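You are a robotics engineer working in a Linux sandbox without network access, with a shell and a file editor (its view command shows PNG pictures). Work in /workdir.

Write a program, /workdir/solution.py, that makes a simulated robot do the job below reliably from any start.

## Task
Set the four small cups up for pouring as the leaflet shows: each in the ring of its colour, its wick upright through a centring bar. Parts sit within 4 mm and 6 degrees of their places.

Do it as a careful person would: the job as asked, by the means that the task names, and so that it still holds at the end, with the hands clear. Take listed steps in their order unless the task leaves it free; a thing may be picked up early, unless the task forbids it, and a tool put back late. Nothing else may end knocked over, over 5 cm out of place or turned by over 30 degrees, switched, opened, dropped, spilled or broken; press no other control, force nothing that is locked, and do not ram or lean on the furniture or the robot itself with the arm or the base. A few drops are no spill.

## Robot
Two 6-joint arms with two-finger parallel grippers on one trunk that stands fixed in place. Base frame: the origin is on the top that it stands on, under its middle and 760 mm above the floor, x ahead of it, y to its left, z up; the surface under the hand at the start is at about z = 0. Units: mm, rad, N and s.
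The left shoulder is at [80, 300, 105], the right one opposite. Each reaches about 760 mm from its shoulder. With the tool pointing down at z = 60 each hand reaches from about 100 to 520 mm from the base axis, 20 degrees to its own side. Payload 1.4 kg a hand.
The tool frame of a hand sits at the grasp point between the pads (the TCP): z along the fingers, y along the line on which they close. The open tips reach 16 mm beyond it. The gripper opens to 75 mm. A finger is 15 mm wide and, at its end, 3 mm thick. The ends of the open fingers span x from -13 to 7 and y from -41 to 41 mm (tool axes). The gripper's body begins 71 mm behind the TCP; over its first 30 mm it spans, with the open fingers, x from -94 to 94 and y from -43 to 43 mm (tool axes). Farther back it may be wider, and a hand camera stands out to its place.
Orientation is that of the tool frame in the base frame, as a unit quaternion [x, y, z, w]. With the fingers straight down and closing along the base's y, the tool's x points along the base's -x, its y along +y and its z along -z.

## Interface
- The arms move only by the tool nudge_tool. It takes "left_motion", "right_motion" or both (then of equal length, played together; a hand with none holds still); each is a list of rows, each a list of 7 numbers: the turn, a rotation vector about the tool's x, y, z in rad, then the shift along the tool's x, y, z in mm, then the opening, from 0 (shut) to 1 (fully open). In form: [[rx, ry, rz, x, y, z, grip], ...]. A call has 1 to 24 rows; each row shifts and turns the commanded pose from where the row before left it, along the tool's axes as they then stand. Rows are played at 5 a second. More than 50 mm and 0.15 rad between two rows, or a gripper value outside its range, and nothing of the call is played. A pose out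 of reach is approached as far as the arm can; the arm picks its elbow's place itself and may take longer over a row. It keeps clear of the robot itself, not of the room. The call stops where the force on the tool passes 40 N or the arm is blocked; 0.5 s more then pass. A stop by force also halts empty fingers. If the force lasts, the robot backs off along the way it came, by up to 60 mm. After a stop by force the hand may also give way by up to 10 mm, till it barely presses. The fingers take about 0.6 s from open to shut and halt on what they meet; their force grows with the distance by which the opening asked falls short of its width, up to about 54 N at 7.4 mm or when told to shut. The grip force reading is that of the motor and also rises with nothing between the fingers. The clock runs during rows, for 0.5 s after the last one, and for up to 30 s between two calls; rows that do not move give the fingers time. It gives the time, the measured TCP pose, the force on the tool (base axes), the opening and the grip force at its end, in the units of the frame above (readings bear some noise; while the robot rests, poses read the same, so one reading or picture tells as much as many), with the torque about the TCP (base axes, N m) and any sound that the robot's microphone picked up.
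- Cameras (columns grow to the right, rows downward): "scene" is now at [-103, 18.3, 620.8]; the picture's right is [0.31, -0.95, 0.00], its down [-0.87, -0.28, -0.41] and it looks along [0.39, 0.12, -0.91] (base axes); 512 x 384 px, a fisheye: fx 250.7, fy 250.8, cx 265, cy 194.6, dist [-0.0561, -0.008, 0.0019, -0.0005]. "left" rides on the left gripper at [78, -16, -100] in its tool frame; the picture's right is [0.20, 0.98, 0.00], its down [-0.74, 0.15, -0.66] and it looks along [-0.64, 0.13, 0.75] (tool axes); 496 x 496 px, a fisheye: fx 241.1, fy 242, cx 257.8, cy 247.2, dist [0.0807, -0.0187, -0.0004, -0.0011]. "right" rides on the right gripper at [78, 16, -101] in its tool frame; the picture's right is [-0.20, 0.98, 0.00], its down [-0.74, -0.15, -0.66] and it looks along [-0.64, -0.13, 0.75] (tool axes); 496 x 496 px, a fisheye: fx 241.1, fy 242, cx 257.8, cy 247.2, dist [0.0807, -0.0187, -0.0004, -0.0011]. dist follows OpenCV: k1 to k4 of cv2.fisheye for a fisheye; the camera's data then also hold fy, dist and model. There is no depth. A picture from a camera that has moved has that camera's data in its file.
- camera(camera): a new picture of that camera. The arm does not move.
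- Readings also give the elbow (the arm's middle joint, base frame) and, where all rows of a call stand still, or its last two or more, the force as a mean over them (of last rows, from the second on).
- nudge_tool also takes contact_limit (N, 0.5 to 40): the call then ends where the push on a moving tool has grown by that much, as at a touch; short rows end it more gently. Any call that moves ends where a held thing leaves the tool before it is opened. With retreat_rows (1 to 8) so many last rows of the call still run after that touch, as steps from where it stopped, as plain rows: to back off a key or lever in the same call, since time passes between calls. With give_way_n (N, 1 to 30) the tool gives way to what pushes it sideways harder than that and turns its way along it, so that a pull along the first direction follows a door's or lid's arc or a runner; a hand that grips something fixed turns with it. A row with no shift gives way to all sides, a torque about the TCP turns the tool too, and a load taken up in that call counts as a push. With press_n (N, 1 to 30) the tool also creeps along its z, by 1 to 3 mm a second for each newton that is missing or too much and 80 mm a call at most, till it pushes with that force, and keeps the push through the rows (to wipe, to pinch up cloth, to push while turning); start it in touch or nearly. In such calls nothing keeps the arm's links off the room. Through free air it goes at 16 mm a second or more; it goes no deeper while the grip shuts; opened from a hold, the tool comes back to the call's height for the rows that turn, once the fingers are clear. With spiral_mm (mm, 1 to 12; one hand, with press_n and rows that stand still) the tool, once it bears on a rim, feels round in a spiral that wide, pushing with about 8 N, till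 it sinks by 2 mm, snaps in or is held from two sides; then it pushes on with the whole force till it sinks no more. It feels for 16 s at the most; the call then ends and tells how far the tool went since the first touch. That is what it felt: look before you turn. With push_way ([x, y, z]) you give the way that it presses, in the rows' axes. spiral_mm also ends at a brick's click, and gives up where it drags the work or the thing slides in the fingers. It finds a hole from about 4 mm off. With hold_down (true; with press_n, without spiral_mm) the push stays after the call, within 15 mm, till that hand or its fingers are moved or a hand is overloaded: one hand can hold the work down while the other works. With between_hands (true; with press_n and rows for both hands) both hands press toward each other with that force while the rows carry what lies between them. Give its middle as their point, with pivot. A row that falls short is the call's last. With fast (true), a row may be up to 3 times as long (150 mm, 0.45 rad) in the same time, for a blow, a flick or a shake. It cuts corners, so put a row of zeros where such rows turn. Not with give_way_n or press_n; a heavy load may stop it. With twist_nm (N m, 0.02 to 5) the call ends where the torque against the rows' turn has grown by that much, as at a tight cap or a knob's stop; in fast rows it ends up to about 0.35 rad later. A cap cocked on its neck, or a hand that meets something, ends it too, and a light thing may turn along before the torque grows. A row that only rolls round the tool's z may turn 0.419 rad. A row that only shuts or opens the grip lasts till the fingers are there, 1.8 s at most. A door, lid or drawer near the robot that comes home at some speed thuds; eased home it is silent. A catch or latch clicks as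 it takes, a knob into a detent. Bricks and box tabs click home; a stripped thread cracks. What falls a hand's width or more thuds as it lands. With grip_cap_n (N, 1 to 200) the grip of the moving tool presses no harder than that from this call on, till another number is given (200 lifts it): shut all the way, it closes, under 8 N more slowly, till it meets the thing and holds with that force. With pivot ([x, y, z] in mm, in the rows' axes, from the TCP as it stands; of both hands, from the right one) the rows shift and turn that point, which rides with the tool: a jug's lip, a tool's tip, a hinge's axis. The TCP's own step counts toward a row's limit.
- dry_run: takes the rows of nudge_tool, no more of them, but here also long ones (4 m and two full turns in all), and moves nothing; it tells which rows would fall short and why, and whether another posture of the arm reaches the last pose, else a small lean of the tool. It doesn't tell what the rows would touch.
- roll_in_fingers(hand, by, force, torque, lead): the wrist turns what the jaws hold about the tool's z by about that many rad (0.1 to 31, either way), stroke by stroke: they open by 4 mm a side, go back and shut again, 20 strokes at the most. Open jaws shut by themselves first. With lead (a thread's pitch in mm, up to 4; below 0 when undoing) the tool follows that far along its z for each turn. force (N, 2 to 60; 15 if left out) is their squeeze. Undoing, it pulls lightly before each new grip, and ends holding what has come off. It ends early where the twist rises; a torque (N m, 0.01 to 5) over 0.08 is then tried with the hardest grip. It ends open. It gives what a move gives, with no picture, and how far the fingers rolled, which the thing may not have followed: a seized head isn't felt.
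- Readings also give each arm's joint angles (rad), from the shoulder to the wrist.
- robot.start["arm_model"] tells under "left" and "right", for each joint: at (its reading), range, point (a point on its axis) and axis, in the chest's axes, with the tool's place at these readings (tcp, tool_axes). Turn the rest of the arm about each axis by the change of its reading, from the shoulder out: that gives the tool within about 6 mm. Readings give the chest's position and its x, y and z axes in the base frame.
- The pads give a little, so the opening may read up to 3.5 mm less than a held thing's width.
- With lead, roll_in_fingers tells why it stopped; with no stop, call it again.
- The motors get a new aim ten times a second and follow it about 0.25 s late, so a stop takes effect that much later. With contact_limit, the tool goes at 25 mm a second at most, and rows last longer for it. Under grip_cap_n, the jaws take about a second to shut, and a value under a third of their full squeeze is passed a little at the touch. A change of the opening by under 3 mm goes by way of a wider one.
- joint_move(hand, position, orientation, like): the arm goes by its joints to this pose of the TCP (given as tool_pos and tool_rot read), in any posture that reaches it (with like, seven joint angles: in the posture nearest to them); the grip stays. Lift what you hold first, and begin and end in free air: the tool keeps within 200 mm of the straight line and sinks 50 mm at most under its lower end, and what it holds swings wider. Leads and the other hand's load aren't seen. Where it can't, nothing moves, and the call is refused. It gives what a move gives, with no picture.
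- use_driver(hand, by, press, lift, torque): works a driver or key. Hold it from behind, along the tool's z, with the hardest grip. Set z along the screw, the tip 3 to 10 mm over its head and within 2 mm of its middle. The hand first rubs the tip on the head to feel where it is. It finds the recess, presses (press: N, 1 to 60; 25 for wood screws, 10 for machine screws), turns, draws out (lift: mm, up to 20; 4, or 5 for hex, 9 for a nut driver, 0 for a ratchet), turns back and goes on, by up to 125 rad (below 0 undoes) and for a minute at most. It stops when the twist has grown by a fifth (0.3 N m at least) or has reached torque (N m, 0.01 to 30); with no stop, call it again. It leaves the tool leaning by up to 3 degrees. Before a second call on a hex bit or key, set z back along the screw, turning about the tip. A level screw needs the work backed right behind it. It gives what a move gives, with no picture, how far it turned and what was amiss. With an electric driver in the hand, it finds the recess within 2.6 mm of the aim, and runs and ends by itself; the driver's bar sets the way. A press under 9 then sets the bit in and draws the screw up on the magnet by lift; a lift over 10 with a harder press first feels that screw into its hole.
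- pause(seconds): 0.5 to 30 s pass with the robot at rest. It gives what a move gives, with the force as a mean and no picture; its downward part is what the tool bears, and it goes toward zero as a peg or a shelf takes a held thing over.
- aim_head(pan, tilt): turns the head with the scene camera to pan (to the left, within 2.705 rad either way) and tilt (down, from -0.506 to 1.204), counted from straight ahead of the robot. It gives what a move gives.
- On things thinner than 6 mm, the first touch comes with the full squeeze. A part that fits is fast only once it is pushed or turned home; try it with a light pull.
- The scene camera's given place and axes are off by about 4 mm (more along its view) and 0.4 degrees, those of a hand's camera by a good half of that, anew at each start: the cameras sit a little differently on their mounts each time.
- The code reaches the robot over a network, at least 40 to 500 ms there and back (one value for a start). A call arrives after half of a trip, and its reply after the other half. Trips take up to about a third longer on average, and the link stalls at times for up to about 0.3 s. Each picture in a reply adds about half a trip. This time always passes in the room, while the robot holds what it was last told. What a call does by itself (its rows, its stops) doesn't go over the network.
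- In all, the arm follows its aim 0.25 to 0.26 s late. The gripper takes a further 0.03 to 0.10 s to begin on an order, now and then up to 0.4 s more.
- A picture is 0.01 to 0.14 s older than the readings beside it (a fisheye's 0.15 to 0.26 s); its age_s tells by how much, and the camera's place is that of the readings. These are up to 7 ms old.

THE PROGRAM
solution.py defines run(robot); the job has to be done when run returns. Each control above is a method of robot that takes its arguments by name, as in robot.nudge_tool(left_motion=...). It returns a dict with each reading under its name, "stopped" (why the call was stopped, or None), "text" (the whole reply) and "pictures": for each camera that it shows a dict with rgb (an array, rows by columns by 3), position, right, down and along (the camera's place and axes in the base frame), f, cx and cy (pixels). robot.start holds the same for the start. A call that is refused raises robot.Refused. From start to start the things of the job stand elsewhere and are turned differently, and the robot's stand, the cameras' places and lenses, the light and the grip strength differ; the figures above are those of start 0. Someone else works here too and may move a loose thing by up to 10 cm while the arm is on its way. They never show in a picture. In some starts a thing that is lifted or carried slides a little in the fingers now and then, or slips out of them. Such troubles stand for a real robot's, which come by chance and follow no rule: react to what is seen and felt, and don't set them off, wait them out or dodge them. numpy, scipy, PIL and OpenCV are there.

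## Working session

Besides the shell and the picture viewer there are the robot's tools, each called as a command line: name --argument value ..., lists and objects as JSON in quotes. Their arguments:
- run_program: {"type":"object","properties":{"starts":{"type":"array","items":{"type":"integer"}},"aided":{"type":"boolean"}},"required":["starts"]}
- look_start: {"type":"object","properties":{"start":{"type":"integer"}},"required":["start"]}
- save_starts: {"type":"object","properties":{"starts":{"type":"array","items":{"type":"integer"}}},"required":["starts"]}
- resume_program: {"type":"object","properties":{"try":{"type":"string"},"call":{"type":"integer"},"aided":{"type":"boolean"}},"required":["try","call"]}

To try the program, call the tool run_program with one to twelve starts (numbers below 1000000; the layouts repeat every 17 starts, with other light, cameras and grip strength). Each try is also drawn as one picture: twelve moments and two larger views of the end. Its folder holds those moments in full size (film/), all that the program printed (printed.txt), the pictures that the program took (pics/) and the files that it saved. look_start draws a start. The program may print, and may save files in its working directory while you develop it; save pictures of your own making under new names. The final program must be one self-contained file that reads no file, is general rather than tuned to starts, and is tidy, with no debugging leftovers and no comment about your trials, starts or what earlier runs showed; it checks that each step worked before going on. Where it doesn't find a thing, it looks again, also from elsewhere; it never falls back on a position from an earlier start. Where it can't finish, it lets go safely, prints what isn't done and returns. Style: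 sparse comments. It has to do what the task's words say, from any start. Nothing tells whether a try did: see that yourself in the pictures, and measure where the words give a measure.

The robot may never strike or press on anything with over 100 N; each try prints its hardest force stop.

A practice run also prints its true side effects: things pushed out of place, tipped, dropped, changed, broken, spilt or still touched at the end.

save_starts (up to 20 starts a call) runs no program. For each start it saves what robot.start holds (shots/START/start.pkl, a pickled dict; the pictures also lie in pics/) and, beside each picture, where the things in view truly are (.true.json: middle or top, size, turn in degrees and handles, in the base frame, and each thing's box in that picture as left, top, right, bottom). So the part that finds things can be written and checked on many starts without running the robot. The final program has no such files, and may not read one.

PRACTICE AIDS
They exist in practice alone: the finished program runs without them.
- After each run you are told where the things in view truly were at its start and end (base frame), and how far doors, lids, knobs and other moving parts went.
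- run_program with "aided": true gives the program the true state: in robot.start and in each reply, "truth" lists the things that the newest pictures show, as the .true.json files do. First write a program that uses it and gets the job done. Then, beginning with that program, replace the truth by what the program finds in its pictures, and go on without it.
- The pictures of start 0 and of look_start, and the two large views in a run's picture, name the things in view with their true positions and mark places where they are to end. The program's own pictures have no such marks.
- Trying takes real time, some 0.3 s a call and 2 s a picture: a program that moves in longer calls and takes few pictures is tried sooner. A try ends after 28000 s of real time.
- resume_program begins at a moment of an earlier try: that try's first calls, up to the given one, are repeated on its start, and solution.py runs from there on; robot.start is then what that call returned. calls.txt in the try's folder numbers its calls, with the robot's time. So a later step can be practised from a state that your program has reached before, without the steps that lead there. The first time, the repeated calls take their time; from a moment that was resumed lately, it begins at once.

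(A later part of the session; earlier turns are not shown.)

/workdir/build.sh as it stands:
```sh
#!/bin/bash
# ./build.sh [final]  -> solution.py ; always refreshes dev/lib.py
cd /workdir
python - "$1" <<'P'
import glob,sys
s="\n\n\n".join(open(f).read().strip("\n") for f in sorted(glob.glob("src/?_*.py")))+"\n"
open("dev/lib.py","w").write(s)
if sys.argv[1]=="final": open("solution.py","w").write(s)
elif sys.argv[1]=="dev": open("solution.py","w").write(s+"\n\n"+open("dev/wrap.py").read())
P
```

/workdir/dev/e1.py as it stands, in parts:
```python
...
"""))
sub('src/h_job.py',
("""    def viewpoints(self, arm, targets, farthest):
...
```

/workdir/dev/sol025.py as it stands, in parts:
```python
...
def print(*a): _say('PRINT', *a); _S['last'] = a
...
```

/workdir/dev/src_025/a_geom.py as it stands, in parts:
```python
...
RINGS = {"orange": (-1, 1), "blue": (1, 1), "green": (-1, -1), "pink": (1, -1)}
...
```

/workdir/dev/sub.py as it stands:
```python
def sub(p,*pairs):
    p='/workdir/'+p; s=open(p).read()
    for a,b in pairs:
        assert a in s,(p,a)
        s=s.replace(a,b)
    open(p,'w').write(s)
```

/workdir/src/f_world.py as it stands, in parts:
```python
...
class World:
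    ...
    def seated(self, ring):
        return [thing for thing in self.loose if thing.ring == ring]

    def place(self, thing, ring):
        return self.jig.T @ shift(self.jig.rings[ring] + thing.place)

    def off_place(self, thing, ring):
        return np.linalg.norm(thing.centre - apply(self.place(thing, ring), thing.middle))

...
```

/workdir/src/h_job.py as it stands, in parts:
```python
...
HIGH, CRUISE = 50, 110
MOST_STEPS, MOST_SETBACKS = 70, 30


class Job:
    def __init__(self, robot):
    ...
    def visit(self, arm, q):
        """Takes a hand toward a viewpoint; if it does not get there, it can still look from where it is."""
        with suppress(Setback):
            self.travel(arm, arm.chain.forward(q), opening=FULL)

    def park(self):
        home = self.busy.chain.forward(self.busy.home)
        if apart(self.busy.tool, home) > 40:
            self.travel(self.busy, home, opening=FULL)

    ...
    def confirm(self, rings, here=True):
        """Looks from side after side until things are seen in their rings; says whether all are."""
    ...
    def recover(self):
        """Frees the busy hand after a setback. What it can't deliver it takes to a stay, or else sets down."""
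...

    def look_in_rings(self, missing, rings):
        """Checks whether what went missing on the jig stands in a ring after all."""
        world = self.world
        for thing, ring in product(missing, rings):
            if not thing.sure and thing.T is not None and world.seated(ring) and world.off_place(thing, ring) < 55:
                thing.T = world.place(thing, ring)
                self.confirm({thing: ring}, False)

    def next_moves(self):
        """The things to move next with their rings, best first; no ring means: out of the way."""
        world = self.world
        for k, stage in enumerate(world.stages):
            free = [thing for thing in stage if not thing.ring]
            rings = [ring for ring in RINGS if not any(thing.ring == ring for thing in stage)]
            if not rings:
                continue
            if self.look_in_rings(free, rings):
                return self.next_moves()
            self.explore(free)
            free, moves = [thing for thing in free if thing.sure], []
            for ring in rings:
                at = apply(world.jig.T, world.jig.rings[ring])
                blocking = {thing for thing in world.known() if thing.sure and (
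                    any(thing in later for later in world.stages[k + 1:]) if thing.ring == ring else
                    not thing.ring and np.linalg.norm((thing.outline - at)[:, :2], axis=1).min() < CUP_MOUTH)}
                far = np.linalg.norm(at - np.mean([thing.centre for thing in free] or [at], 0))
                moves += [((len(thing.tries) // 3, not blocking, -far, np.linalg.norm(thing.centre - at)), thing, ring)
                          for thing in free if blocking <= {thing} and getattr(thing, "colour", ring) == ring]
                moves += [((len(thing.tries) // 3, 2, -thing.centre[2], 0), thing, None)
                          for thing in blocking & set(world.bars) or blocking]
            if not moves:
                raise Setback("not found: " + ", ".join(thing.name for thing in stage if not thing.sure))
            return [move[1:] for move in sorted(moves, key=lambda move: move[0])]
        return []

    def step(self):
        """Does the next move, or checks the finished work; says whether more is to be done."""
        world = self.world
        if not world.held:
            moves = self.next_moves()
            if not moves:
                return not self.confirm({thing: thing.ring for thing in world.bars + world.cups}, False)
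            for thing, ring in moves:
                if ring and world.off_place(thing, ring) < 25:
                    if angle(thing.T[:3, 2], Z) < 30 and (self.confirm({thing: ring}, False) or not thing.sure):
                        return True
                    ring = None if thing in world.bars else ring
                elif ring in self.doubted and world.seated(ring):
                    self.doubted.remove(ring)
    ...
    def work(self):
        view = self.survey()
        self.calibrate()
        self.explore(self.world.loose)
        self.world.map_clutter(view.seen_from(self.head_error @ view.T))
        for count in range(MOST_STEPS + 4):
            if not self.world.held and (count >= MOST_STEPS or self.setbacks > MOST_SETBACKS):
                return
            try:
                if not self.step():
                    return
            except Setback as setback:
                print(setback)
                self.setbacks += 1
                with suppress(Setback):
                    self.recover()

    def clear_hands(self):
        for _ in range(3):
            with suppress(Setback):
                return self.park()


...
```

```bash
cd /workdir/dev; python - <<'E'
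from sub import sub
sub('src/h_job.py',
("""    def look_in_rings(self, missing, rings):
        \"\"\"Checks whether what went missing on the jig stands in a ring after all.\"\"\"
        world = self.world
        for thing, ring in product(missing, rings):
            if not thing.sure and thing.T is not None and world.seated(ring) and world.off_place(thing, ring) < 55:
                thing.T = world.place(thing, ring)
                self.confirm({thing: ring}, False)
""","""    def look_in_cups(self):
        \"\"\"Checks whether a wick that went missing on the jig stands in a cup after all.\"\"\"
        world = self.world
        for ring in RINGS:
            near = [wick for wick in world.wicks if wick.T is not None and world.off_place(wick, ring) < 55]
            if near and world.seated(ring) and not any(wick.sure or wick.ring for wick in near):
                near[0].T = world.place(near[0], ring)
                self.confirm({near[0]: ring}, False)
"""),
("""            if self.look_in_rings(free, rings):
                return self.next_moves()
""",""),
("""        if not world.held:
            moves = self.next_moves()""","""        if not world.held:
            self.look_in_cups()
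            moves = self.next_moves()"""),
("""            except Setback as setback:
                print(setback)
                self.setbacks += 1
                with suppress(Setback):
                    self.recover()""","""            except FAULTS as fault:
                print(fault)
                self.setbacks += 1
                with suppress(*FAULTS):
                    self.recover()"""),
("""            with suppress(Setback):
                return self.park()""","""            with suppress(*FAULTS):
                return self.park()"""),
("""    except Setback as setback:
        print(setback)
    job.clear_hands()""","""    except FAULTS as fault:
        print(fault)
    job.clear_hands()"""),
("MOST_STEPS, MOST_SETBACKS = 70, 30\n","MOST_STEPS, MOST_SETBACKS = 70, 30\n# A fit or a plan that breaks down on an odd picture counts as a setback too.\nFAULTS = Setback, ArithmeticError, LookupError, TypeError, ValueError, cv2.error\n"))
E
cd ..; ./build.sh dev; cd dev; timeout 500 python mock.py 5 | tail -5
```

```text
 bar   ->or tilt  0 c 0.7 r [438. -73.  29.] r441 lean25 j6 95 j7 12 m0.89 => FINAL c0.4 r [273. 159.  88.] r506 lean25 j6 78 j7 -26 m0.44
 bar   ->pi tilt  0 c 0.2 r [ 301. -169.   28.] r274 lean10 j6 93 j7 16 m0.72 => FINAL c0.1 r [182.  64.  88.] r384 lean10 j6 87 j7 -20 m0.37
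 bar   ->bl tilt  0 c 0.6 r [ 477. -232.   20.] r423 lean15 j6 75 j7 -77 m0.44 => FINAL c0.2 r [276.  66.  88.] r425 lean15 j6 82 j7 -32 m0.38
all cups, wicks and bars are in place
sim 487s calls 187 pics 81 cpu 27
```

run_program --starts '[306,308,309,310,312,313,315,316,317,320,321,322]' --aided true

```text
start 306: the program ran to its end; ended at 1140 s after 535 calls; force stops 0; side effects: none; picture: runs/026_start306/film.png
truly, at the start (base frame, mm): pouring jig middle [256.0, 93.0, 14.0], turned -91.0 degrees; small casting cup middle [201.0, 283.0, 40.0], turned 160.0 degrees; short waxed wick middle [220.0, -198.0, 52.0], turned -90.0 degrees; wick centring bar middle [197.0, -121.0, 15.0], turned -139.0 degrees; small casting cup middle [207.0, 380.0, 40.0], turned 94.0 degrees; short waxed wick middle [280.0, -198.0, 52.0], turned -90.0 degrees; wick centring bar middle [340.0, -70.0, 15.0], turned -179.0 degrees; small casting cup middle [322.0, 265.0, 40.0], turned -161.0 degrees; short waxed wick middle [340.0, -198.0, 52.0], turned -90.0 degrees; wick centring bar middle [421.0, 75.0, 6.0], turned 63.0 degrees; small casting cup middle [477.0, 359.0, 35.0], turned -140.0 degrees; short waxed wick middle [400.0, -198.0, 52.0], turned -90.0 degrees; wick centring bar middle [420.0, -135.0, 15.0], turned 58.0 degrees; steel wax pitcher middle [413.0, -426.0, 48.0], turned 60.0 degrees; casting cup board middle [309.0, 345.0, 5.0], turned -96.0 degrees; left hot plate heat dial middle [523.0, -395.0, 43.0], turned to 210.0 degrees (shut 210.0, open 0.0)
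truly, at the end (base frame, mm): pouring jig middle [256.0, 93.0, 14.0], turned -91.0 degrees; small casting cup middle [305.0, 139.0, 41.0], turned 123.0 degrees; short waxed wick middle [211.0, 139.0, 57.0], turned -41.0 degrees; wick centring bar middle [208.0, 46.0, 75.0], turned -91.0 degrees; small casting cup middle [303.0, 44.0, 41.0], turned 0.0 degrees; short waxed wick middle [304.0, 139.0, 57.0], turned -57.0 degrees; wick centring bar middle [304.0, 140.0, 77.0], turned 89.0 degrees; small casting cup middle [211.0, 140.0, 41.0], turned 159.0 degrees; short waxed wick middle [208.0, 47.0, 57.0], turned -40.0 degrees; wick centring bar middle [210.0, 140.0, 75.0], turned 89.0 degrees; small casting cup middle [208.0, 46.0, 41.0], turned 161.0 degrees; short waxed wick middle [302.0, 44.0, 57.0], turned -45.0 degrees; wick centring bar middle [303.0, 43.0, 75.0], turned 88.0 degrees; sponge middle [25.0, -530.0, 16.0]; candle snuffer middle [58.0, -670.0, 15.0], turned 174.0 degrees; trivet middle [250.0, -610.0, 9.0], turned -85.0 degrees
truly, parts that move: left hot plate heat dial turns from 210 (shut) to 0 (open) degrees: 210 at the start, 210 to 210 on the way, 210 at the end
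all cups, wicks and bars are in place

start 308: the program ran to its end; ended at 1335 s after 552 calls; force stops 0; side effects: none; picture: runs/026_start308/film.png
truly, at the start (base frame, mm): pouring jig middle [237.0, 119.0, 14.0], turned -96.0 degrees; small casting cup middle [173.0, 321.0, 40.0], turned -33.0 degrees; short waxed wick middle [220.0, -198.0, 52.0], turned -90.0 degrees; wick centring bar middle [65.0, -103.0, 6.0], turned 67.0 degrees; small casting cup middle [193.0, 444.0, 40.0], turned 110.0 degrees; short waxed wick middle [280.0, -198.0, 52.0], turned -90.0 degrees; wick centring bar middle [202.0, -79.0, 15.0], turned 18.0 degrees; small casting cup middle [329.0, 369.0, 40.0], turned -50.0 degrees; short waxed wick middle [340.0, -198.0, 52.0], turned -90.0 degrees; wick centring bar middle [506.0, -221.0, 6.0], turned -24.0 degrees; small casting cup middle [474.0, 455.0, 25.0], turned -85.0 degrees; short waxed wick middle [400.0, -198.0, 52.0], turned -90.0 degrees; wick centring bar middle [430.0, -141.0, 15.0], turned -21.0 degrees; steel wax pitcher middle [413.0, -426.0, 48.0], turned 60.0 degrees; casting cup board middle [296.0, 377.0, 5.0], turned -87.0 degrees; left hot plate heat dial middle [523.0, -395.0, 43.0], turned to 210.0 degrees (shut 210.0, open 0.0)
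truly, at the end (base frame, mm): pouring jig middle [237.0, 118.0, 14.0], turned -96.0 degrees; small casting cup middle [288.0, 161.0, 41.0], turned -78.0 degrees; short waxed wick middle [194.0, 170.0, 57.0], turned -47.0 degrees; wick centring bar middle [186.0, 77.0, 75.0], turned 85.0 degrees; small casting cup middle [279.0, 67.0, 41.0], turned 3.0 degrees; short waxed wick middle [287.0, 161.0, 57.0], turned -43.0 degrees; wick centring bar middle [194.0, 171.0, 75.0], turned -96.0 degrees; small casting cup middle [194.0, 170.0, 41.0], turned -79.0 degrees; short waxed wick middle [186.0, 76.0, 57.0], turned -45.0 degrees; wick centring bar middle [280.0, 67.0, 75.0], turned 85.0 degrees; small casting cup middle [186.0, 76.0, 41.0], turned 10.0 degrees; short waxed wick middle [280.0, 68.0, 57.0], turned -51.0 degrees; wick centring bar middle [286.0, 160.0, 75.0], turned 89.0 degrees; sponge middle [25.0, -530.0, 16.0]; candle snuffer middle [58.0, -670.0, 15.0], turned 174.0 degrees; trivet middle [250.0, -610.0, 9.0], turned -85.0 degrees
truly, parts that move: left hot plate heat dial turns from 210 (shut) to 0 (open) degrees: 210 at the start, 210 to 210 on the way, 210 at the end; kitchen scale tare button slides from 0 (shut) to 2 (open) mm: -0 at the start, -0 to -0 on the way, -0 at the end
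all cups, wicks and bars are in place

start 309: the program ran to its end; ended at 855 s after 422 calls; force stops 0; side effects: none; picture: runs/026_start309/film.png
truly, at the start (base frame, mm): pouring jig middle [274.0, 117.0, 14.0], turned -92.0 degrees; small casting cup middle [382.0, 301.0, 40.0], turned 169.0 degrees; short waxed wick middle [232.0, -180.0, 52.0], turned -88.0 degrees; wick centring bar middle [182.0, -124.0, 12.0], turned -23.0 degrees; small casting cup middle [491.0, 379.0, 25.0], turned -26.0 degrees; short waxed wick middle [292.0, -178.0, 52.0], turned -88.0 degrees; wick centring bar middle [450.0, -229.0, 11.0], turned 61.0 degrees; small casting cup middle [183.0, 464.0, 40.0], turned -157.0 degrees; short waxed wick middle [352.0, -176.0, 52.0], turned -88.0 degrees; wick centring bar middle [373.0, -265.0, 6.0], turned 45.0 degrees; small casting cup middle [334.0, 411.0, 40.0], turned -110.0 degrees; short waxed wick middle [412.0, -175.0, 52.0], turned -88.0 degrees; wick centring bar middle [428.0, -108.0, 15.0], turned 67.0 degrees; steel wax pitcher middle [413.0, -426.0, 48.0], turned 60.0 degrees; casting cup board middle [305.0, 378.0, 5.0], turned -92.0 degrees; left hot plate heat dial middle [523.0, -395.0, 43.0], turned to 210.0 degrees (shut 210.0, open 0.0)
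truly, at the end (base frame, mm): pouring jig middle [274.0, 117.0, 14.0], turned -92.0 degrees; small casting cup middle [323.0, 163.0, 41.0], turned 140.0 degrees; short waxed wick middle [229.0, 166.0, 57.0], turned -39.0 degrees; wick centring bar middle [230.0, 167.0, 77.0], turned -91.0 degrees; small casting cup middle [320.0, 70.0, 41.0], turned 104.0 degrees; short waxed wick middle [225.0, 70.0, 57.0], turned -65.0 degrees; wick centring bar middle [320.0, 69.0, 75.0], turned 88.0 degrees; small casting cup middle [229.0, 166.0, 41.0], turned 102.0 degrees; short waxed wick middle [322.0, 163.0, 57.0], turned -45.0 degrees; wick centring bar middle [226.0, 70.0, 75.0], turned 89.0 degrees; small casting cup middle [226.0, 71.0, 41.0], turned 167.0 degrees; wick centring bar middle [320.0, 163.0, 76.0], turned 88.0 degrees; sponge middle [25.0, -530.0, 16.0]; candle snuffer middle [58.0, -670.0, 15.0], turned 174.0 degrees; trivet middle [250.0, -610.0, 9.0], turned -85.0 degrees; casting cup board middle [305.0, 378.0, 5.0], turned -92.0 degrees
truly, parts that move: left hot plate heat dial turns from 210 (shut) to 0 (open) degrees: 210 at the start, 210 to 210 on the way, 210 at the end; kitchen scale tare button slides from 0 (shut) to 2 (open) mm: -0 at the start, -0 to -0 on the way, -0 at the end
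all cups, wicks and bars are in place

start 310: the program ran to its end; ended at 1098 s after 451 calls; force stops 0; side effects: none; picture: runs/026_start310/film.png
truly, at the start (base frame, mm): pouring jig middle [241.0, -212.0, 14.0], turned -87.0 degrees; small casting cup middle [212.0, 12.0, 40.0], turned 38.0 degrees; short waxed wick middle [220.0, -498.0, 52.0], turned -90.0 degrees; wick centring bar middle [68.0, -514.0, 6.0], turned -56.0 degrees; small casting cup middle [244.0, 146.0, 40.0], turned 76.0 degrees; short waxed wick middle [280.0, -498.0, 52.0], turned -90.0 degrees; wick centring bar middle [174.0, -461.0, 13.0], turned 4.0 degrees; small casting cup middle [459.0, 78.0, 36.0], turned 29.0 degrees; short waxed wick middle [340.0, -498.0, 52.0], turned -90.0 degrees; wick centring bar middle [323.0, -554.0, 8.0], turned -7.0 degrees; small casting cup middle [407.0, 234.0, 26.0], turned -4.0 degrees; wick centring bar middle [494.0, -504.0, 6.0], turned -55.0 degrees; craft stick middle [382.0, 265.0, 1.0], turned -66.0 degrees; craft stick middle [337.0, 297.0, 1.0], turned -81.0 degrees; craft stick middle [312.0, 269.0, 1.0], turned -88.0 degrees; craft stick middle [297.0, 291.0, 1.0], turned -90.0 degrees
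truly, at the end (base frame, mm): pouring jig middle [241.0, -212.0, 14.0], turned -87.0 degrees; small casting cup middle [286.0, -162.0, 41.0], turned 10.0 degrees; short waxed wick middle [191.0, -168.0, 57.0], turned 13.0 degrees; wick centring bar middle [196.0, -261.0, 75.0], turned 93.0 degrees; small casting cup middle [291.0, -255.0, 41.0], turned 24.0 degrees; short waxed wick middle [286.0, -163.0, 57.0], turned -16.0 degrees; wick centring bar middle [191.0, -168.0, 75.0], turned 94.0 degrees; small casting cup middle [191.0, -167.0, 41.0], turned -43.0 degrees; short waxed wick middle [196.0, -262.0, 57.0], turned -74.0 degrees; wick centring bar middle [285.0, -162.0, 75.0], turned 93.0 degrees; small casting cup middle [197.0, -261.0, 41.0], turned -26.0 degrees; short waxed wick middle [290.0, -256.0, 57.0], turned -68.0 degrees; wick centring bar middle [291.0, -255.0, 75.0], turned 93.0 degrees; kitchen scale middle [50.0, 630.0, 9.0], turned -90.0 degrees; kitchen scale tare button middle [-36.0, 575.0, 19.0], slid to -0.0 (shut 0.0, open 2.0); wick bar board middle [310.0, -440.0, 5.0], turned -90.0 degrees
truly, parts that move: kitchen scale tare button slides from 0 (shut) to 2 (open) mm: -0 at the start, -0 to -0 on the way, -0 at the end; left hot plate heat dial turns from 210 (shut) to 0 (open) degrees: 210 at the start, 210 to 210 on the way, 210 at the end
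all cups, wicks and bars are in place

start 312: the program ran to its end; ended at 810 s after 407 calls; force stops 0; side effects: none; picture: runs/026_start312/film.png
truly, at the start (base frame, mm): pouring jig middle [216.0, -165.0, 14.0], turned -84.0 degrees; small casting cup middle [427.0, 56.0, 40.0], turned 173.0 degrees; short waxed wick middle [216.0, -490.0, 52.0], turned -91.0 degrees; wick centring bar middle [27.0, -463.0, 6.0], turned 101.0 degrees; small casting cup middle [146.0, -7.0, 25.0], turned -82.0 degrees; short waxed wick middle [276.0, -492.0, 52.0], turned -91.0 degrees; wick centring bar middle [328.0, -412.0, 15.0], turned -13.0 degrees; small casting cup middle [264.0, 135.0, 40.0], turned 144.0 degrees; short waxed wick middle [336.0, -493.0, 52.0], turned -91.0 degrees; wick centring bar middle [510.0, -418.0, 6.0], turned 153.0 degrees; small casting cup middle [415.0, 147.0, 40.0], turned -77.0 degrees; wick centring bar middle [405.0, -415.0, 15.0], turned -82.0 degrees; craft stick middle [382.0, 265.0, 1.0], turned -66.0 degrees; craft stick middle [337.0, 297.0, 1.0], turned -81.0 degrees; craft stick middle [312.0, 269.0, 1.0], turned -88.0 degrees; craft stick middle [297.0, 291.0, 1.0], turned -90.0 degrees
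truly, at the end (base frame, mm): pouring jig middle [216.0, -165.0, 14.0], turned -84.0 degrees; small casting cup middle [258.0, -113.0, 41.0], turned 145.0 degrees; short waxed wick middle [165.0, -124.0, 57.0], turned 10.0 degrees; wick centring bar middle [174.0, -217.0, 75.0], turned -84.0 degrees; small casting cup middle [268.0, -207.0, 41.0], turned 170.0 degrees; short waxed wick middle [258.0, -113.0, 57.0], turned -8.0 degrees; wick centring bar middle [165.0, -124.0, 75.0], turned 96.0 degrees; small casting cup middle [165.0, -123.0, 41.0], turned 114.0 degrees; short waxed wick middle [174.0, -217.0, 57.0], turned -52.0 degrees; wick centring bar middle [267.0, -208.0, 75.0], turned -83.0 degrees; small casting cup middle [174.0, -217.0, 41.0], turned -117.0 degrees; short waxed wick middle [268.0, -209.0, 57.0], turned -46.0 degrees; wick centring bar middle [258.0, -113.0, 75.0], turned 97.0 degrees; kitchen scale tare button middle [-36.0, 575.0, 19.0], slid to -0.0 (shut 0.0, open 2.0); kitchen scale middle [50.0, 630.0, 9.0], turned -90.0 degrees; wick bar board middle [307.0, -435.0, 5.0], turned -91.0 degrees
truly, parts that move: kitchen scale tare button slides from 0 (shut) to 2 (open) mm: -0 at the start, -0 to -0 on the way, -0 at the end
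all cups, wicks and bars are in place

start 313: the program ran to its end; ended at 1079 s after 486 calls; force stops 0; side effects: none; picture: runs/026_start313/film.png
truly, at the start (base frame, mm): pouring jig middle [268.0, -169.0, 14.0], turned -87.0 degrees; small casting cup middle [273.0, 65.0, 40.0], turned -82.0 degrees; short waxed wick middle [220.0, -498.0, 52.0], turned -90.0 degrees; wick centring bar middle [39.0, -496.0, 6.0], turned -46.0 degrees; small casting cup middle [187.0, 207.0, 25.0], turned 174.0 degrees; short waxed wick middle [280.0, -498.0, 52.0], turned -90.0 degrees; wick centring bar middle [177.0, -420.0, 14.0], turned -148.0 degrees; small casting cup middle [389.0, -10.0, 40.0], turned 65.0 degrees; wick centring bar middle [395.0, -415.0, 15.0], turned 143.0 degrees; small casting cup middle [366.0, 131.0, 40.0], turned 171.0 degrees; wick centring bar middle [489.0, -443.0, 6.0], turned 136.0 degrees; craft stick middle [382.0, 265.0, 1.0], turned -66.0 degrees; craft stick middle [337.0, 297.0, 1.0], turned -81.0 degrees; craft stick middle [312.0, 269.0, 1.0], turned -88.0 degrees; craft stick middle [297.0, 291.0, 1.0], turned -90.0 degrees; steel wax pitcher middle [527.0, 306.0, 48.0], turned 10.0 degrees
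truly, at the end (base frame, mm): pouring jig middle [268.0, -169.0, 14.0], turned -87.0 degrees; small casting cup middle [313.0, -120.0, 41.0], turned -111.0 degrees; short waxed wick middle [218.0, -125.0, 57.0], turned 16.0 degrees; wick centring bar middle [225.0, -219.0, 75.0], turned 93.0 degrees; small casting cup middle [318.0, -214.0, 41.0], turned 3.0 degrees; short waxed wick middle [223.0, -219.0, 57.0], turned -17.0 degrees; wick centring bar middle [219.0, -125.0, 76.0], turned -87.0 degrees; small casting cup middle [220.0, -124.0, 41.0], turned 35.0 degrees; short waxed wick middle [312.0, -122.0, 57.0], turned -25.0 degrees; wick centring bar middle [313.0, -121.0, 75.0], turned -87.0 degrees; small casting cup middle [224.0, -219.0, 41.0], turned 113.0 degrees; short waxed wick middle [317.0, -214.0, 57.0], turned -35.0 degrees; wick centring bar middle [317.0, -214.0, 75.0], turned -87.0 degrees; kitchen scale middle [50.0, 630.0, 9.0], turned -90.0 degrees; kitchen scale tare button middle [-36.0, 575.0, 19.0], slid to -0.0 (shut 0.0, open 2.0); wick bar board middle [310.0, -440.0, 5.0], turned -90.0 degrees
truly, parts that move: kitchen scale tare button slides from 0 (shut) to 2 (open) mm: -0 at the start, -0 to -0 on the way, -0 at the end
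all cups, wicks and bars are in place

start 315: the program ran to its end; ended at 860 s after 388 calls; force stops 0; side effects: none; picture: runs/026_start315/film.png
truly, at the start (base frame, mm): pouring jig middle [260.0, -174.0, 14.0], turned -96.0 degrees; small casting cup middle [172.0, -9.0, 40.0], turned -85.0 degrees; short waxed wick middle [220.0, -498.0, 52.0], turned -90.0 degrees; wick centring bar middle [81.0, -547.0, 6.0], turned 76.0 degrees; small casting cup middle [222.0, 118.0, 40.0], turned -95.0 degrees; short waxed wick middle [280.0, -498.0, 52.0], turned -90.0 degrees; wick centring bar middle [387.0, -461.0, 15.0], turned -179.0 degrees; small casting cup middle [380.0, 42.0, 40.0], turned -32.0 degrees; wick centring bar middle [438.0, -365.0, 15.0], turned 83.0 degrees; small casting cup middle [329.0, 215.0, 25.0], turned -156.0 degrees; wick centring bar middle [490.0, -552.0, 6.0], turned 4.0 degrees; craft stick middle [382.0, 265.0, 1.0], turned -66.0 degrees; craft stick middle [337.0, 297.0, 1.0], turned -81.0 degrees; craft stick middle [312.0, 269.0, 1.0], turned -88.0 degrees; craft stick middle [297.0, 291.0, 1.0], turned -90.0 degrees; steel wax pitcher middle [527.0, 306.0, 48.0], turned 10.0 degrees
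truly, at the end (base frame, mm): pouring jig middle [260.0, -174.0, 14.0], turned -96.0 degrees; small casting cup middle [312.0, -132.0, 41.0], turned -51.0 degrees; short waxed wick middle [217.0, -122.0, 57.0], turned 18.0 degrees; wick centring bar middle [208.0, -216.0, 75.0], turned -95.0 degrees; small casting cup middle [303.0, -225.0, 41.0], turned -149.0 degrees; short waxed wick middle [209.0, -217.0, 57.0], turned -17.0 degrees; wick centring bar middle [312.0, -132.0, 75.0], turned -94.0 degrees; small casting cup middle [219.0, -122.0, 41.0], turned -38.0 degrees; short waxed wick middle [310.0, -133.0, 57.0], turned -36.0 degrees; wick centring bar middle [219.0, -121.0, 75.0], turned -95.0 degrees; small casting cup middle [209.0, -215.0, 41.0], turned 99.0 degrees; short waxed wick middle [302.0, -226.0, 57.0], turned -55.0 degrees; wick centring bar middle [304.0, -225.0, 75.0], turned 84.0 degrees; kitchen scale tare button middle [-36.0, 575.0, 19.0], slid to -0.0 (shut 0.0, open 2.0); kitchen scale middle [50.0, 630.0, 9.0], turned -90.0 degrees; wick bar board middle [310.0, -440.0, 5.0], turned -90.0 degrees
truly, parts that move: kitchen scale tare button slides from 0 (shut) to 2 (open) mm: -0 at the start, -0 to -0 on the way, -0 at the end; left hot plate heat dial turns from 210 (shut) to 0 (open) degrees: 210 at the start, 210 to 210 on the way, 210 at the end
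all cups, wicks and bars are in place

start 316: the program ran to its end; ended at 990 s after 427 calls; force stops 0; side effects: none; picture: runs/026_start316/film.png
truly, at the start (base frame, mm): pouring jig middle [219.0, 129.0, 14.0], turned -105.0 degrees; small casting cup middle [252.0, 347.0, 40.0], turned 101.0 degrees; wick centring bar middle [189.0, -130.0, 15.0], turned 175.0 degrees; small casting cup middle [241.0, 461.0, 40.0], turned 21.0 degrees; short waxed wick middle [280.0, -198.0, 52.0], turned -90.0 degrees; wick centring bar middle [306.0, -127.0, 15.0], turned -95.0 degrees; small casting cup middle [393.0, 298.0, 40.0], turned 2.0 degrees; short waxed wick middle [340.0, -198.0, 52.0], turned -90.0 degrees; wick centring bar middle [385.0, -257.0, 8.0], turned 162.0 degrees; small casting cup middle [426.0, 456.0, 40.0], turned 15.0 degrees; short waxed wick middle [400.0, -198.0, 52.0], turned -90.0 degrees; wick centring bar middle [457.0, -53.0, 8.0], turned -86.0 degrees; steel wax pitcher middle [413.0, -426.0, 48.0], turned 60.0 degrees; casting cup board middle [309.0, 366.0, 5.0], turned -90.0 degrees; wick bar board middle [310.0, -140.0, 5.0], turned -90.0 degrees; craft stick middle [382.0, 565.0, 1.0], turned -66.0 degrees
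truly, at the end (base frame, mm): pouring jig middle [219.0, 129.0, 14.0], turned -105.0 degrees; small casting cup middle [276.0, 162.0, 41.0], turned 80.0 degrees; short waxed wick middle [185.0, 184.0, 57.0], turned -31.0 degrees; wick centring bar middle [185.0, 186.0, 76.0], turned 75.0 degrees; small casting cup middle [253.0, 71.0, 41.0], turned -64.0 degrees; short waxed wick middle [275.0, 162.0, 57.0], turned -53.0 degrees; wick centring bar middle [161.0, 94.0, 77.0], turned -105.0 degrees; small casting cup middle [186.0, 187.0, 41.0], turned -24.0 degrees; short waxed wick middle [163.0, 95.0, 57.0], turned -33.0 degrees; wick centring bar middle [252.0, 70.0, 77.0], turned -105.0 degrees; small casting cup middle [161.0, 95.0, 41.0], turned -40.0 degrees; short waxed wick middle [251.0, 70.0, 57.0], turned -34.0 degrees; wick centring bar middle [275.0, 163.0, 77.0], turned -105.0 degrees; sponge middle [25.0, -530.0, 16.0]; candle snuffer middle [58.0, -670.0, 15.0], turned 174.0 degrees; trivet middle [250.0, -610.0, 9.0], turned -85.0 degrees
truly, parts that move: left hot plate heat dial turns from 210 (shut) to 0 (open) degrees: 210 at the start, 210 to 210 on the way, 210 at the end
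all cups, wicks and bars are in place

start 317: the program ran to its end; ended at 849 s after 438 calls; force stops 0; side effects: none; picture: runs/026_start317/film.png
truly, at the start (base frame, mm): pouring jig middle [247.0, 119.0, 14.0], turned -80.0 degrees; small casting cup middle [267.0, 293.0, 40.0], turned -85.0 degrees; short waxed wick middle [219.0, -196.0, 52.0], turned -87.0 degrees; wick centring bar middle [74.0, -117.0, 6.0], turned -88.0 degrees; small casting cup middle [193.0, 421.0, 40.0], turned 127.0 degrees; short waxed wick middle [278.0, -193.0, 52.0], turned -87.0 degrees; wick centring bar middle [273.0, -95.0, 15.0], turned -92.0 degrees; small casting cup middle [489.0, 363.0, 25.0], turned -91.0 degrees; short waxed wick middle [338.0, -189.0, 52.0], turned -87.0 degrees; wick centring bar middle [333.0, -91.0, 15.0], turned -85.0 degrees; small casting cup middle [367.0, 526.0, 25.0], turned 13.0 degrees; short waxed wick middle [398.0, -186.0, 52.0], turned -87.0 degrees; wick centring bar middle [414.0, -106.0, 15.0], turned 6.0 degrees; steel wax pitcher middle [413.0, -426.0, 48.0], turned 60.0 degrees; casting cup board middle [310.0, 370.0, 5.0], turned -90.0 degrees; left hot plate heat dial middle [523.0, -395.0, 43.0], turned to 210.0 degrees (shut 210.0, open 0.0)
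truly, at the end (base frame, mm): pouring jig middle [247.0, 119.0, 14.0], turned -80.0 degrees; small casting cup middle [285.0, 172.0, 41.0], turned -120.0 degrees; short waxed wick middle [191.0, 157.0, 57.0], turned -48.0 degrees; wick centring bar middle [209.0, 63.0, 76.0], turned -81.0 degrees; small casting cup middle [301.0, 80.0, 41.0], turned 25.0 degrees; short waxed wick middle [285.0, 171.0, 57.0], turned -32.0 degrees; wick centring bar middle [284.0, 172.0, 75.0], turned -80.0 degrees; small casting cup middle [193.0, 156.0, 41.0], turned -53.0 degrees; short waxed wick middle [210.0, 64.0, 57.0], turned -35.0 degrees; wick centring bar middle [193.0, 156.0, 76.0], turned -81.0 degrees; small casting cup middle [208.0, 64.0, 41.0], turned -64.0 degrees; short waxed wick middle [302.0, 81.0, 57.0], turned -52.0 degrees; wick centring bar middle [301.0, 80.0, 75.0], turned 100.0 degrees; sponge middle [25.0, -530.0, 16.0]; candle snuffer middle [58.0, -670.0, 15.0], turned 174.0 degrees; trivet middle [250.0, -610.0, 9.0], turned -85.0 degrees
truly, parts that move: left hot plate heat dial turns from 210 (shut) to 0 (open) degrees: 210 at the start, 210 to 210 on the way, 210 at the end; kitchen scale tare button slides from 0 (shut) to 2 (open) mm: -0 at the start, -0 to -0 on the way, -0 at the end
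all cups, wicks and bars are in place

start 320: the program ran to its end; ended at 990 s after 470 calls; force stops 0; side effects: none; picture: runs/026_start320/film.png
truly, at the start (base frame, mm): pouring jig middle [230.0, 107.0, 14.0], turned -106.0 degrees; small casting cup middle [237.0, 299.0, 40.0], turned 35.0 degrees; short waxed wick middle [221.0, -187.0, 52.0], turned -94.0 degrees; wick centring bar middle [43.0, -122.0, 6.0], turned 82.0 degrees; small casting cup middle [230.0, 429.0, 40.0], turned 78.0 degrees; short waxed wick middle [281.0, -191.0, 52.0], turned -94.0 degrees; wick centring bar middle [263.0, -83.0, 15.0], turned 142.0 degrees; small casting cup middle [493.0, 431.0, 25.0], turned -87.0 degrees; short waxed wick middle [341.0, -195.0, 52.0], turned -94.0 degrees; wick centring bar middle [437.0, -97.0, 15.0], turned 148.0 degrees; small casting cup middle [328.0, 519.0, 25.0], turned -6.0 degrees; short waxed wick middle [401.0, -198.0, 52.0], turned -94.0 degrees; wick centring bar middle [490.0, -224.0, 6.0], turned -4.0 degrees; steel wax pitcher middle [413.0, -426.0, 48.0], turned 60.0 degrees; casting cup board middle [307.0, 364.0, 5.0], turned -89.0 degrees; left hot plate heat dial middle [523.0, -395.0, 43.0], turned to 210.0 degrees (shut 210.0, open 0.0)
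truly, at the end (base frame, mm): pouring jig middle [230.0, 107.0, 14.0], turned -106.0 degrees; small casting cup middle [289.0, 138.0, 41.0], turned 4.0 degrees; wick centring bar middle [288.0, 139.0, 75.0], turned 75.0 degrees; small casting cup middle [263.0, 48.0, 41.0], turned -10.0 degrees; wick centring bar middle [198.0, 165.0, 75.0], turned 73.0 degrees; small casting cup middle [198.0, 165.0, 41.0], turned -107.0 degrees; wick centring bar middle [171.0, 72.0, 77.0], turned -106.0 degrees; small casting cup middle [171.0, 74.0, 41.0], turned -109.0 degrees; wick centring bar middle [263.0, 49.0, 75.0], turned 74.0 degrees; sponge middle [25.0, -530.0, 16.0]; candle snuffer middle [58.0, -670.0, 15.0], turned 174.0 degrees; trivet middle [250.0, -610.0, 9.0], turned -85.0 degrees; steel wax pitcher middle [399.0, -637.0, 48.0], turned 30.0 degrees; casting cup board middle [307.0, 364.0, 5.0], turned -89.0 degrees; steel wax pitcher middle [413.0, -426.0, 48.0], turned 60.0 degrees; kitchen scale tare button middle [-36.0, 875.0, 19.0], slid to -0.0 (shut 0.0, open 2.0)
truly, parts that move: left hot plate heat dial turns from 210 (shut) to 0 (open) degrees: 210 at the start, 210 to 210 on the way, 210 at the end; kitchen scale tare button slides from 0 (shut) to 2 (open) mm: -0 at the start, -0 to -0 on the way, -0 at the end
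all cups, wicks and bars are in place

start 321: the program ran to its end; ended at 847 s after 395 calls; force stops 0; side effects: none; picture: runs/026_start321/film.png
truly, at the start (base frame, mm): pouring jig middle [251.0, -151.0, 14.0], turned -89.0 degrees; small casting cup middle [143.0, 96.0, 25.0], turned -82.0 degrees; short waxed wick middle [218.0, -507.0, 52.0], turned -89.0 degrees; wick centring bar middle [96.0, -463.0, 6.0], turned -167.0 degrees; small casting cup middle [143.0, 1.0, 25.0], turned 85.0 degrees; short waxed wick middle [278.0, -505.0, 52.0], turned -89.0 degrees; wick centring bar middle [439.0, -450.0, 14.0], turned 0.0 degrees; small casting cup middle [406.0, 18.0, 40.0], turned -57.0 degrees; short waxed wick middle [338.0, -504.0, 52.0], turned -89.0 degrees; wick centring bar middle [356.0, -393.0, 15.0], turned 48.0 degrees; small casting cup middle [414.0, 147.0, 40.0], turned 174.0 degrees; short waxed wick middle [398.0, -503.0, 52.0], turned -89.0 degrees; wick centring bar middle [391.0, -258.0, 6.0], turned -86.0 degrees; craft stick middle [382.0, 265.0, 1.0], turned -66.0 degrees; craft stick middle [337.0, 297.0, 1.0], turned -81.0 degrees; craft stick middle [312.0, 269.0, 1.0], turned -88.0 degrees
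truly, at the end (base frame, mm): pouring jig middle [251.0, -151.0, 14.0], turned -89.0 degrees; small casting cup middle [298.0, -103.0, 41.0], turned 0.0 degrees; short waxed wick middle [204.0, -104.0, 57.0], turned 28.0 degrees; wick centring bar middle [204.0, -200.0, 75.0], turned -90.0 degrees; small casting cup middle [299.0, -198.0, 41.0], turned 44.0 degrees; short waxed wick middle [204.0, -198.0, 57.0], turned -19.0 degrees; wick centring bar middle [299.0, -199.0, 75.0], turned 90.0 degrees; small casting cup middle [203.0, -104.0, 41.0], turned -38.0 degrees; short waxed wick middle [297.0, -104.0, 57.0], turned -5.0 degrees; wick centring bar middle [298.0, -103.0, 75.0], turned 92.0 degrees; small casting cup middle [204.0, -199.0, 41.0], turned 120.0 degrees; short waxed wick middle [300.0, -198.0, 57.0], turned -43.0 degrees; wick centring bar middle [203.0, -104.0, 75.0], turned 91.0 degrees; kitchen scale middle [50.0, 630.0, 9.0], turned -90.0 degrees; kitchen scale tare button middle [-36.0, 575.0, 19.0], slid to -0.0 (shut 0.0, open 2.0); wick bar board middle [307.0, -447.0, 5.0], turned -89.0 degrees
truly, parts that move: kitchen scale tare button slides from 0 (shut) to 2 (open) mm: -0 at the start, -0 to -0 on the way, -0 at the end
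all cups, wicks and bars are in place

start 322: the program ran to its end; ended at 1618 s after 597 calls; force stops 0; side effects: none; picture: runs/026_start322/film.png
truly, at the start (base frame, mm): pouring jig middle [226.0, -18.0, 14.0], turned -79.0 degrees; small casting cup middle [140.0, 161.0, 25.0], turned -93.0 degrees; short waxed wick middle [220.0, -348.0, 52.0], turned -90.0 degrees; wick centring bar middle [170.0, -249.0, 11.0], turned -114.0 degrees; small casting cup middle [139.0, 296.0, 25.0], turned -94.0 degrees; short waxed wick middle [280.0, -348.0, 52.0], turned -90.0 degrees; wick centring bar middle [408.0, -399.0, 11.0], turned -166.0 degrees; small casting cup middle [436.0, 177.0, 40.0], turned -95.0 degrees; short waxed wick middle [340.0, -348.0, 52.0], turned -90.0 degrees; wick centring bar middle [399.0, -243.0, 15.0], turned 52.0 degrees; small casting cup middle [333.0, 294.0, 40.0], turned -24.0 degrees; short waxed wick middle [400.0, -348.0, 52.0], turned -90.0 degrees; wick centring bar middle [460.0, -230.0, 6.0], turned -92.0 degrees; wick bar board middle [310.0, -290.0, 5.0], turned -90.0 degrees; casting cup board middle [323.0, 213.0, 5.0], turned -91.0 degrees; craft stick middle [382.0, 415.0, 1.0], turned -66.0 degrees
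truly, at the end (base frame, mm): pouring jig middle [226.0, -18.0, 14.0], turned -79.0 degrees; small casting cup middle [263.0, 37.0, 41.0], turned 99.0 degrees; short waxed wick middle [172.0, 19.0, 57.0], turned 11.0 degrees; wick centring bar middle [189.0, -72.0, 75.0], turned -80.0 degrees; small casting cup middle [281.0, -56.0, 41.0], turned 145.0 degrees; short waxed wick middle [264.0, 37.0, 57.0], turned -29.0 degrees; wick centring bar middle [282.0, -57.0, 75.0], turned -79.0 degrees; small casting cup middle [172.0, 20.0, 41.0], turned -150.0 degrees; short waxed wick middle [188.0, -72.0, 57.0], turned -26.0 degrees; wick centring bar middle [172.0, 17.0, 77.0], turned 101.0 degrees; small casting cup middle [189.0, -72.0, 41.0], turned -80.0 degrees; short waxed wick middle [282.0, -55.0, 57.0], turned -54.0 degrees; wick centring bar middle [263.0, 36.0, 77.0], turned 101.0 degrees; sponge middle [25.0, -680.0, 16.0]; kitchen scale tare button middle [-36.0, 725.0, 19.0], slid to -0.0 (shut 0.0, open 2.0); craft stick middle [270.0, 435.0, 1.0], turned -92.0 degrees
truly, parts that move: kitchen scale tare button slides from 0 (shut) to 2 (open) mm: -0 at the start, -0 to -0 on the way, -0 at the end; left hot plate heat dial turns from 210 (shut) to 0 (open) degrees: 210 at the start, 210 to 210 on the way, 210 at the end
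all cups, wicks and bars are in place
```

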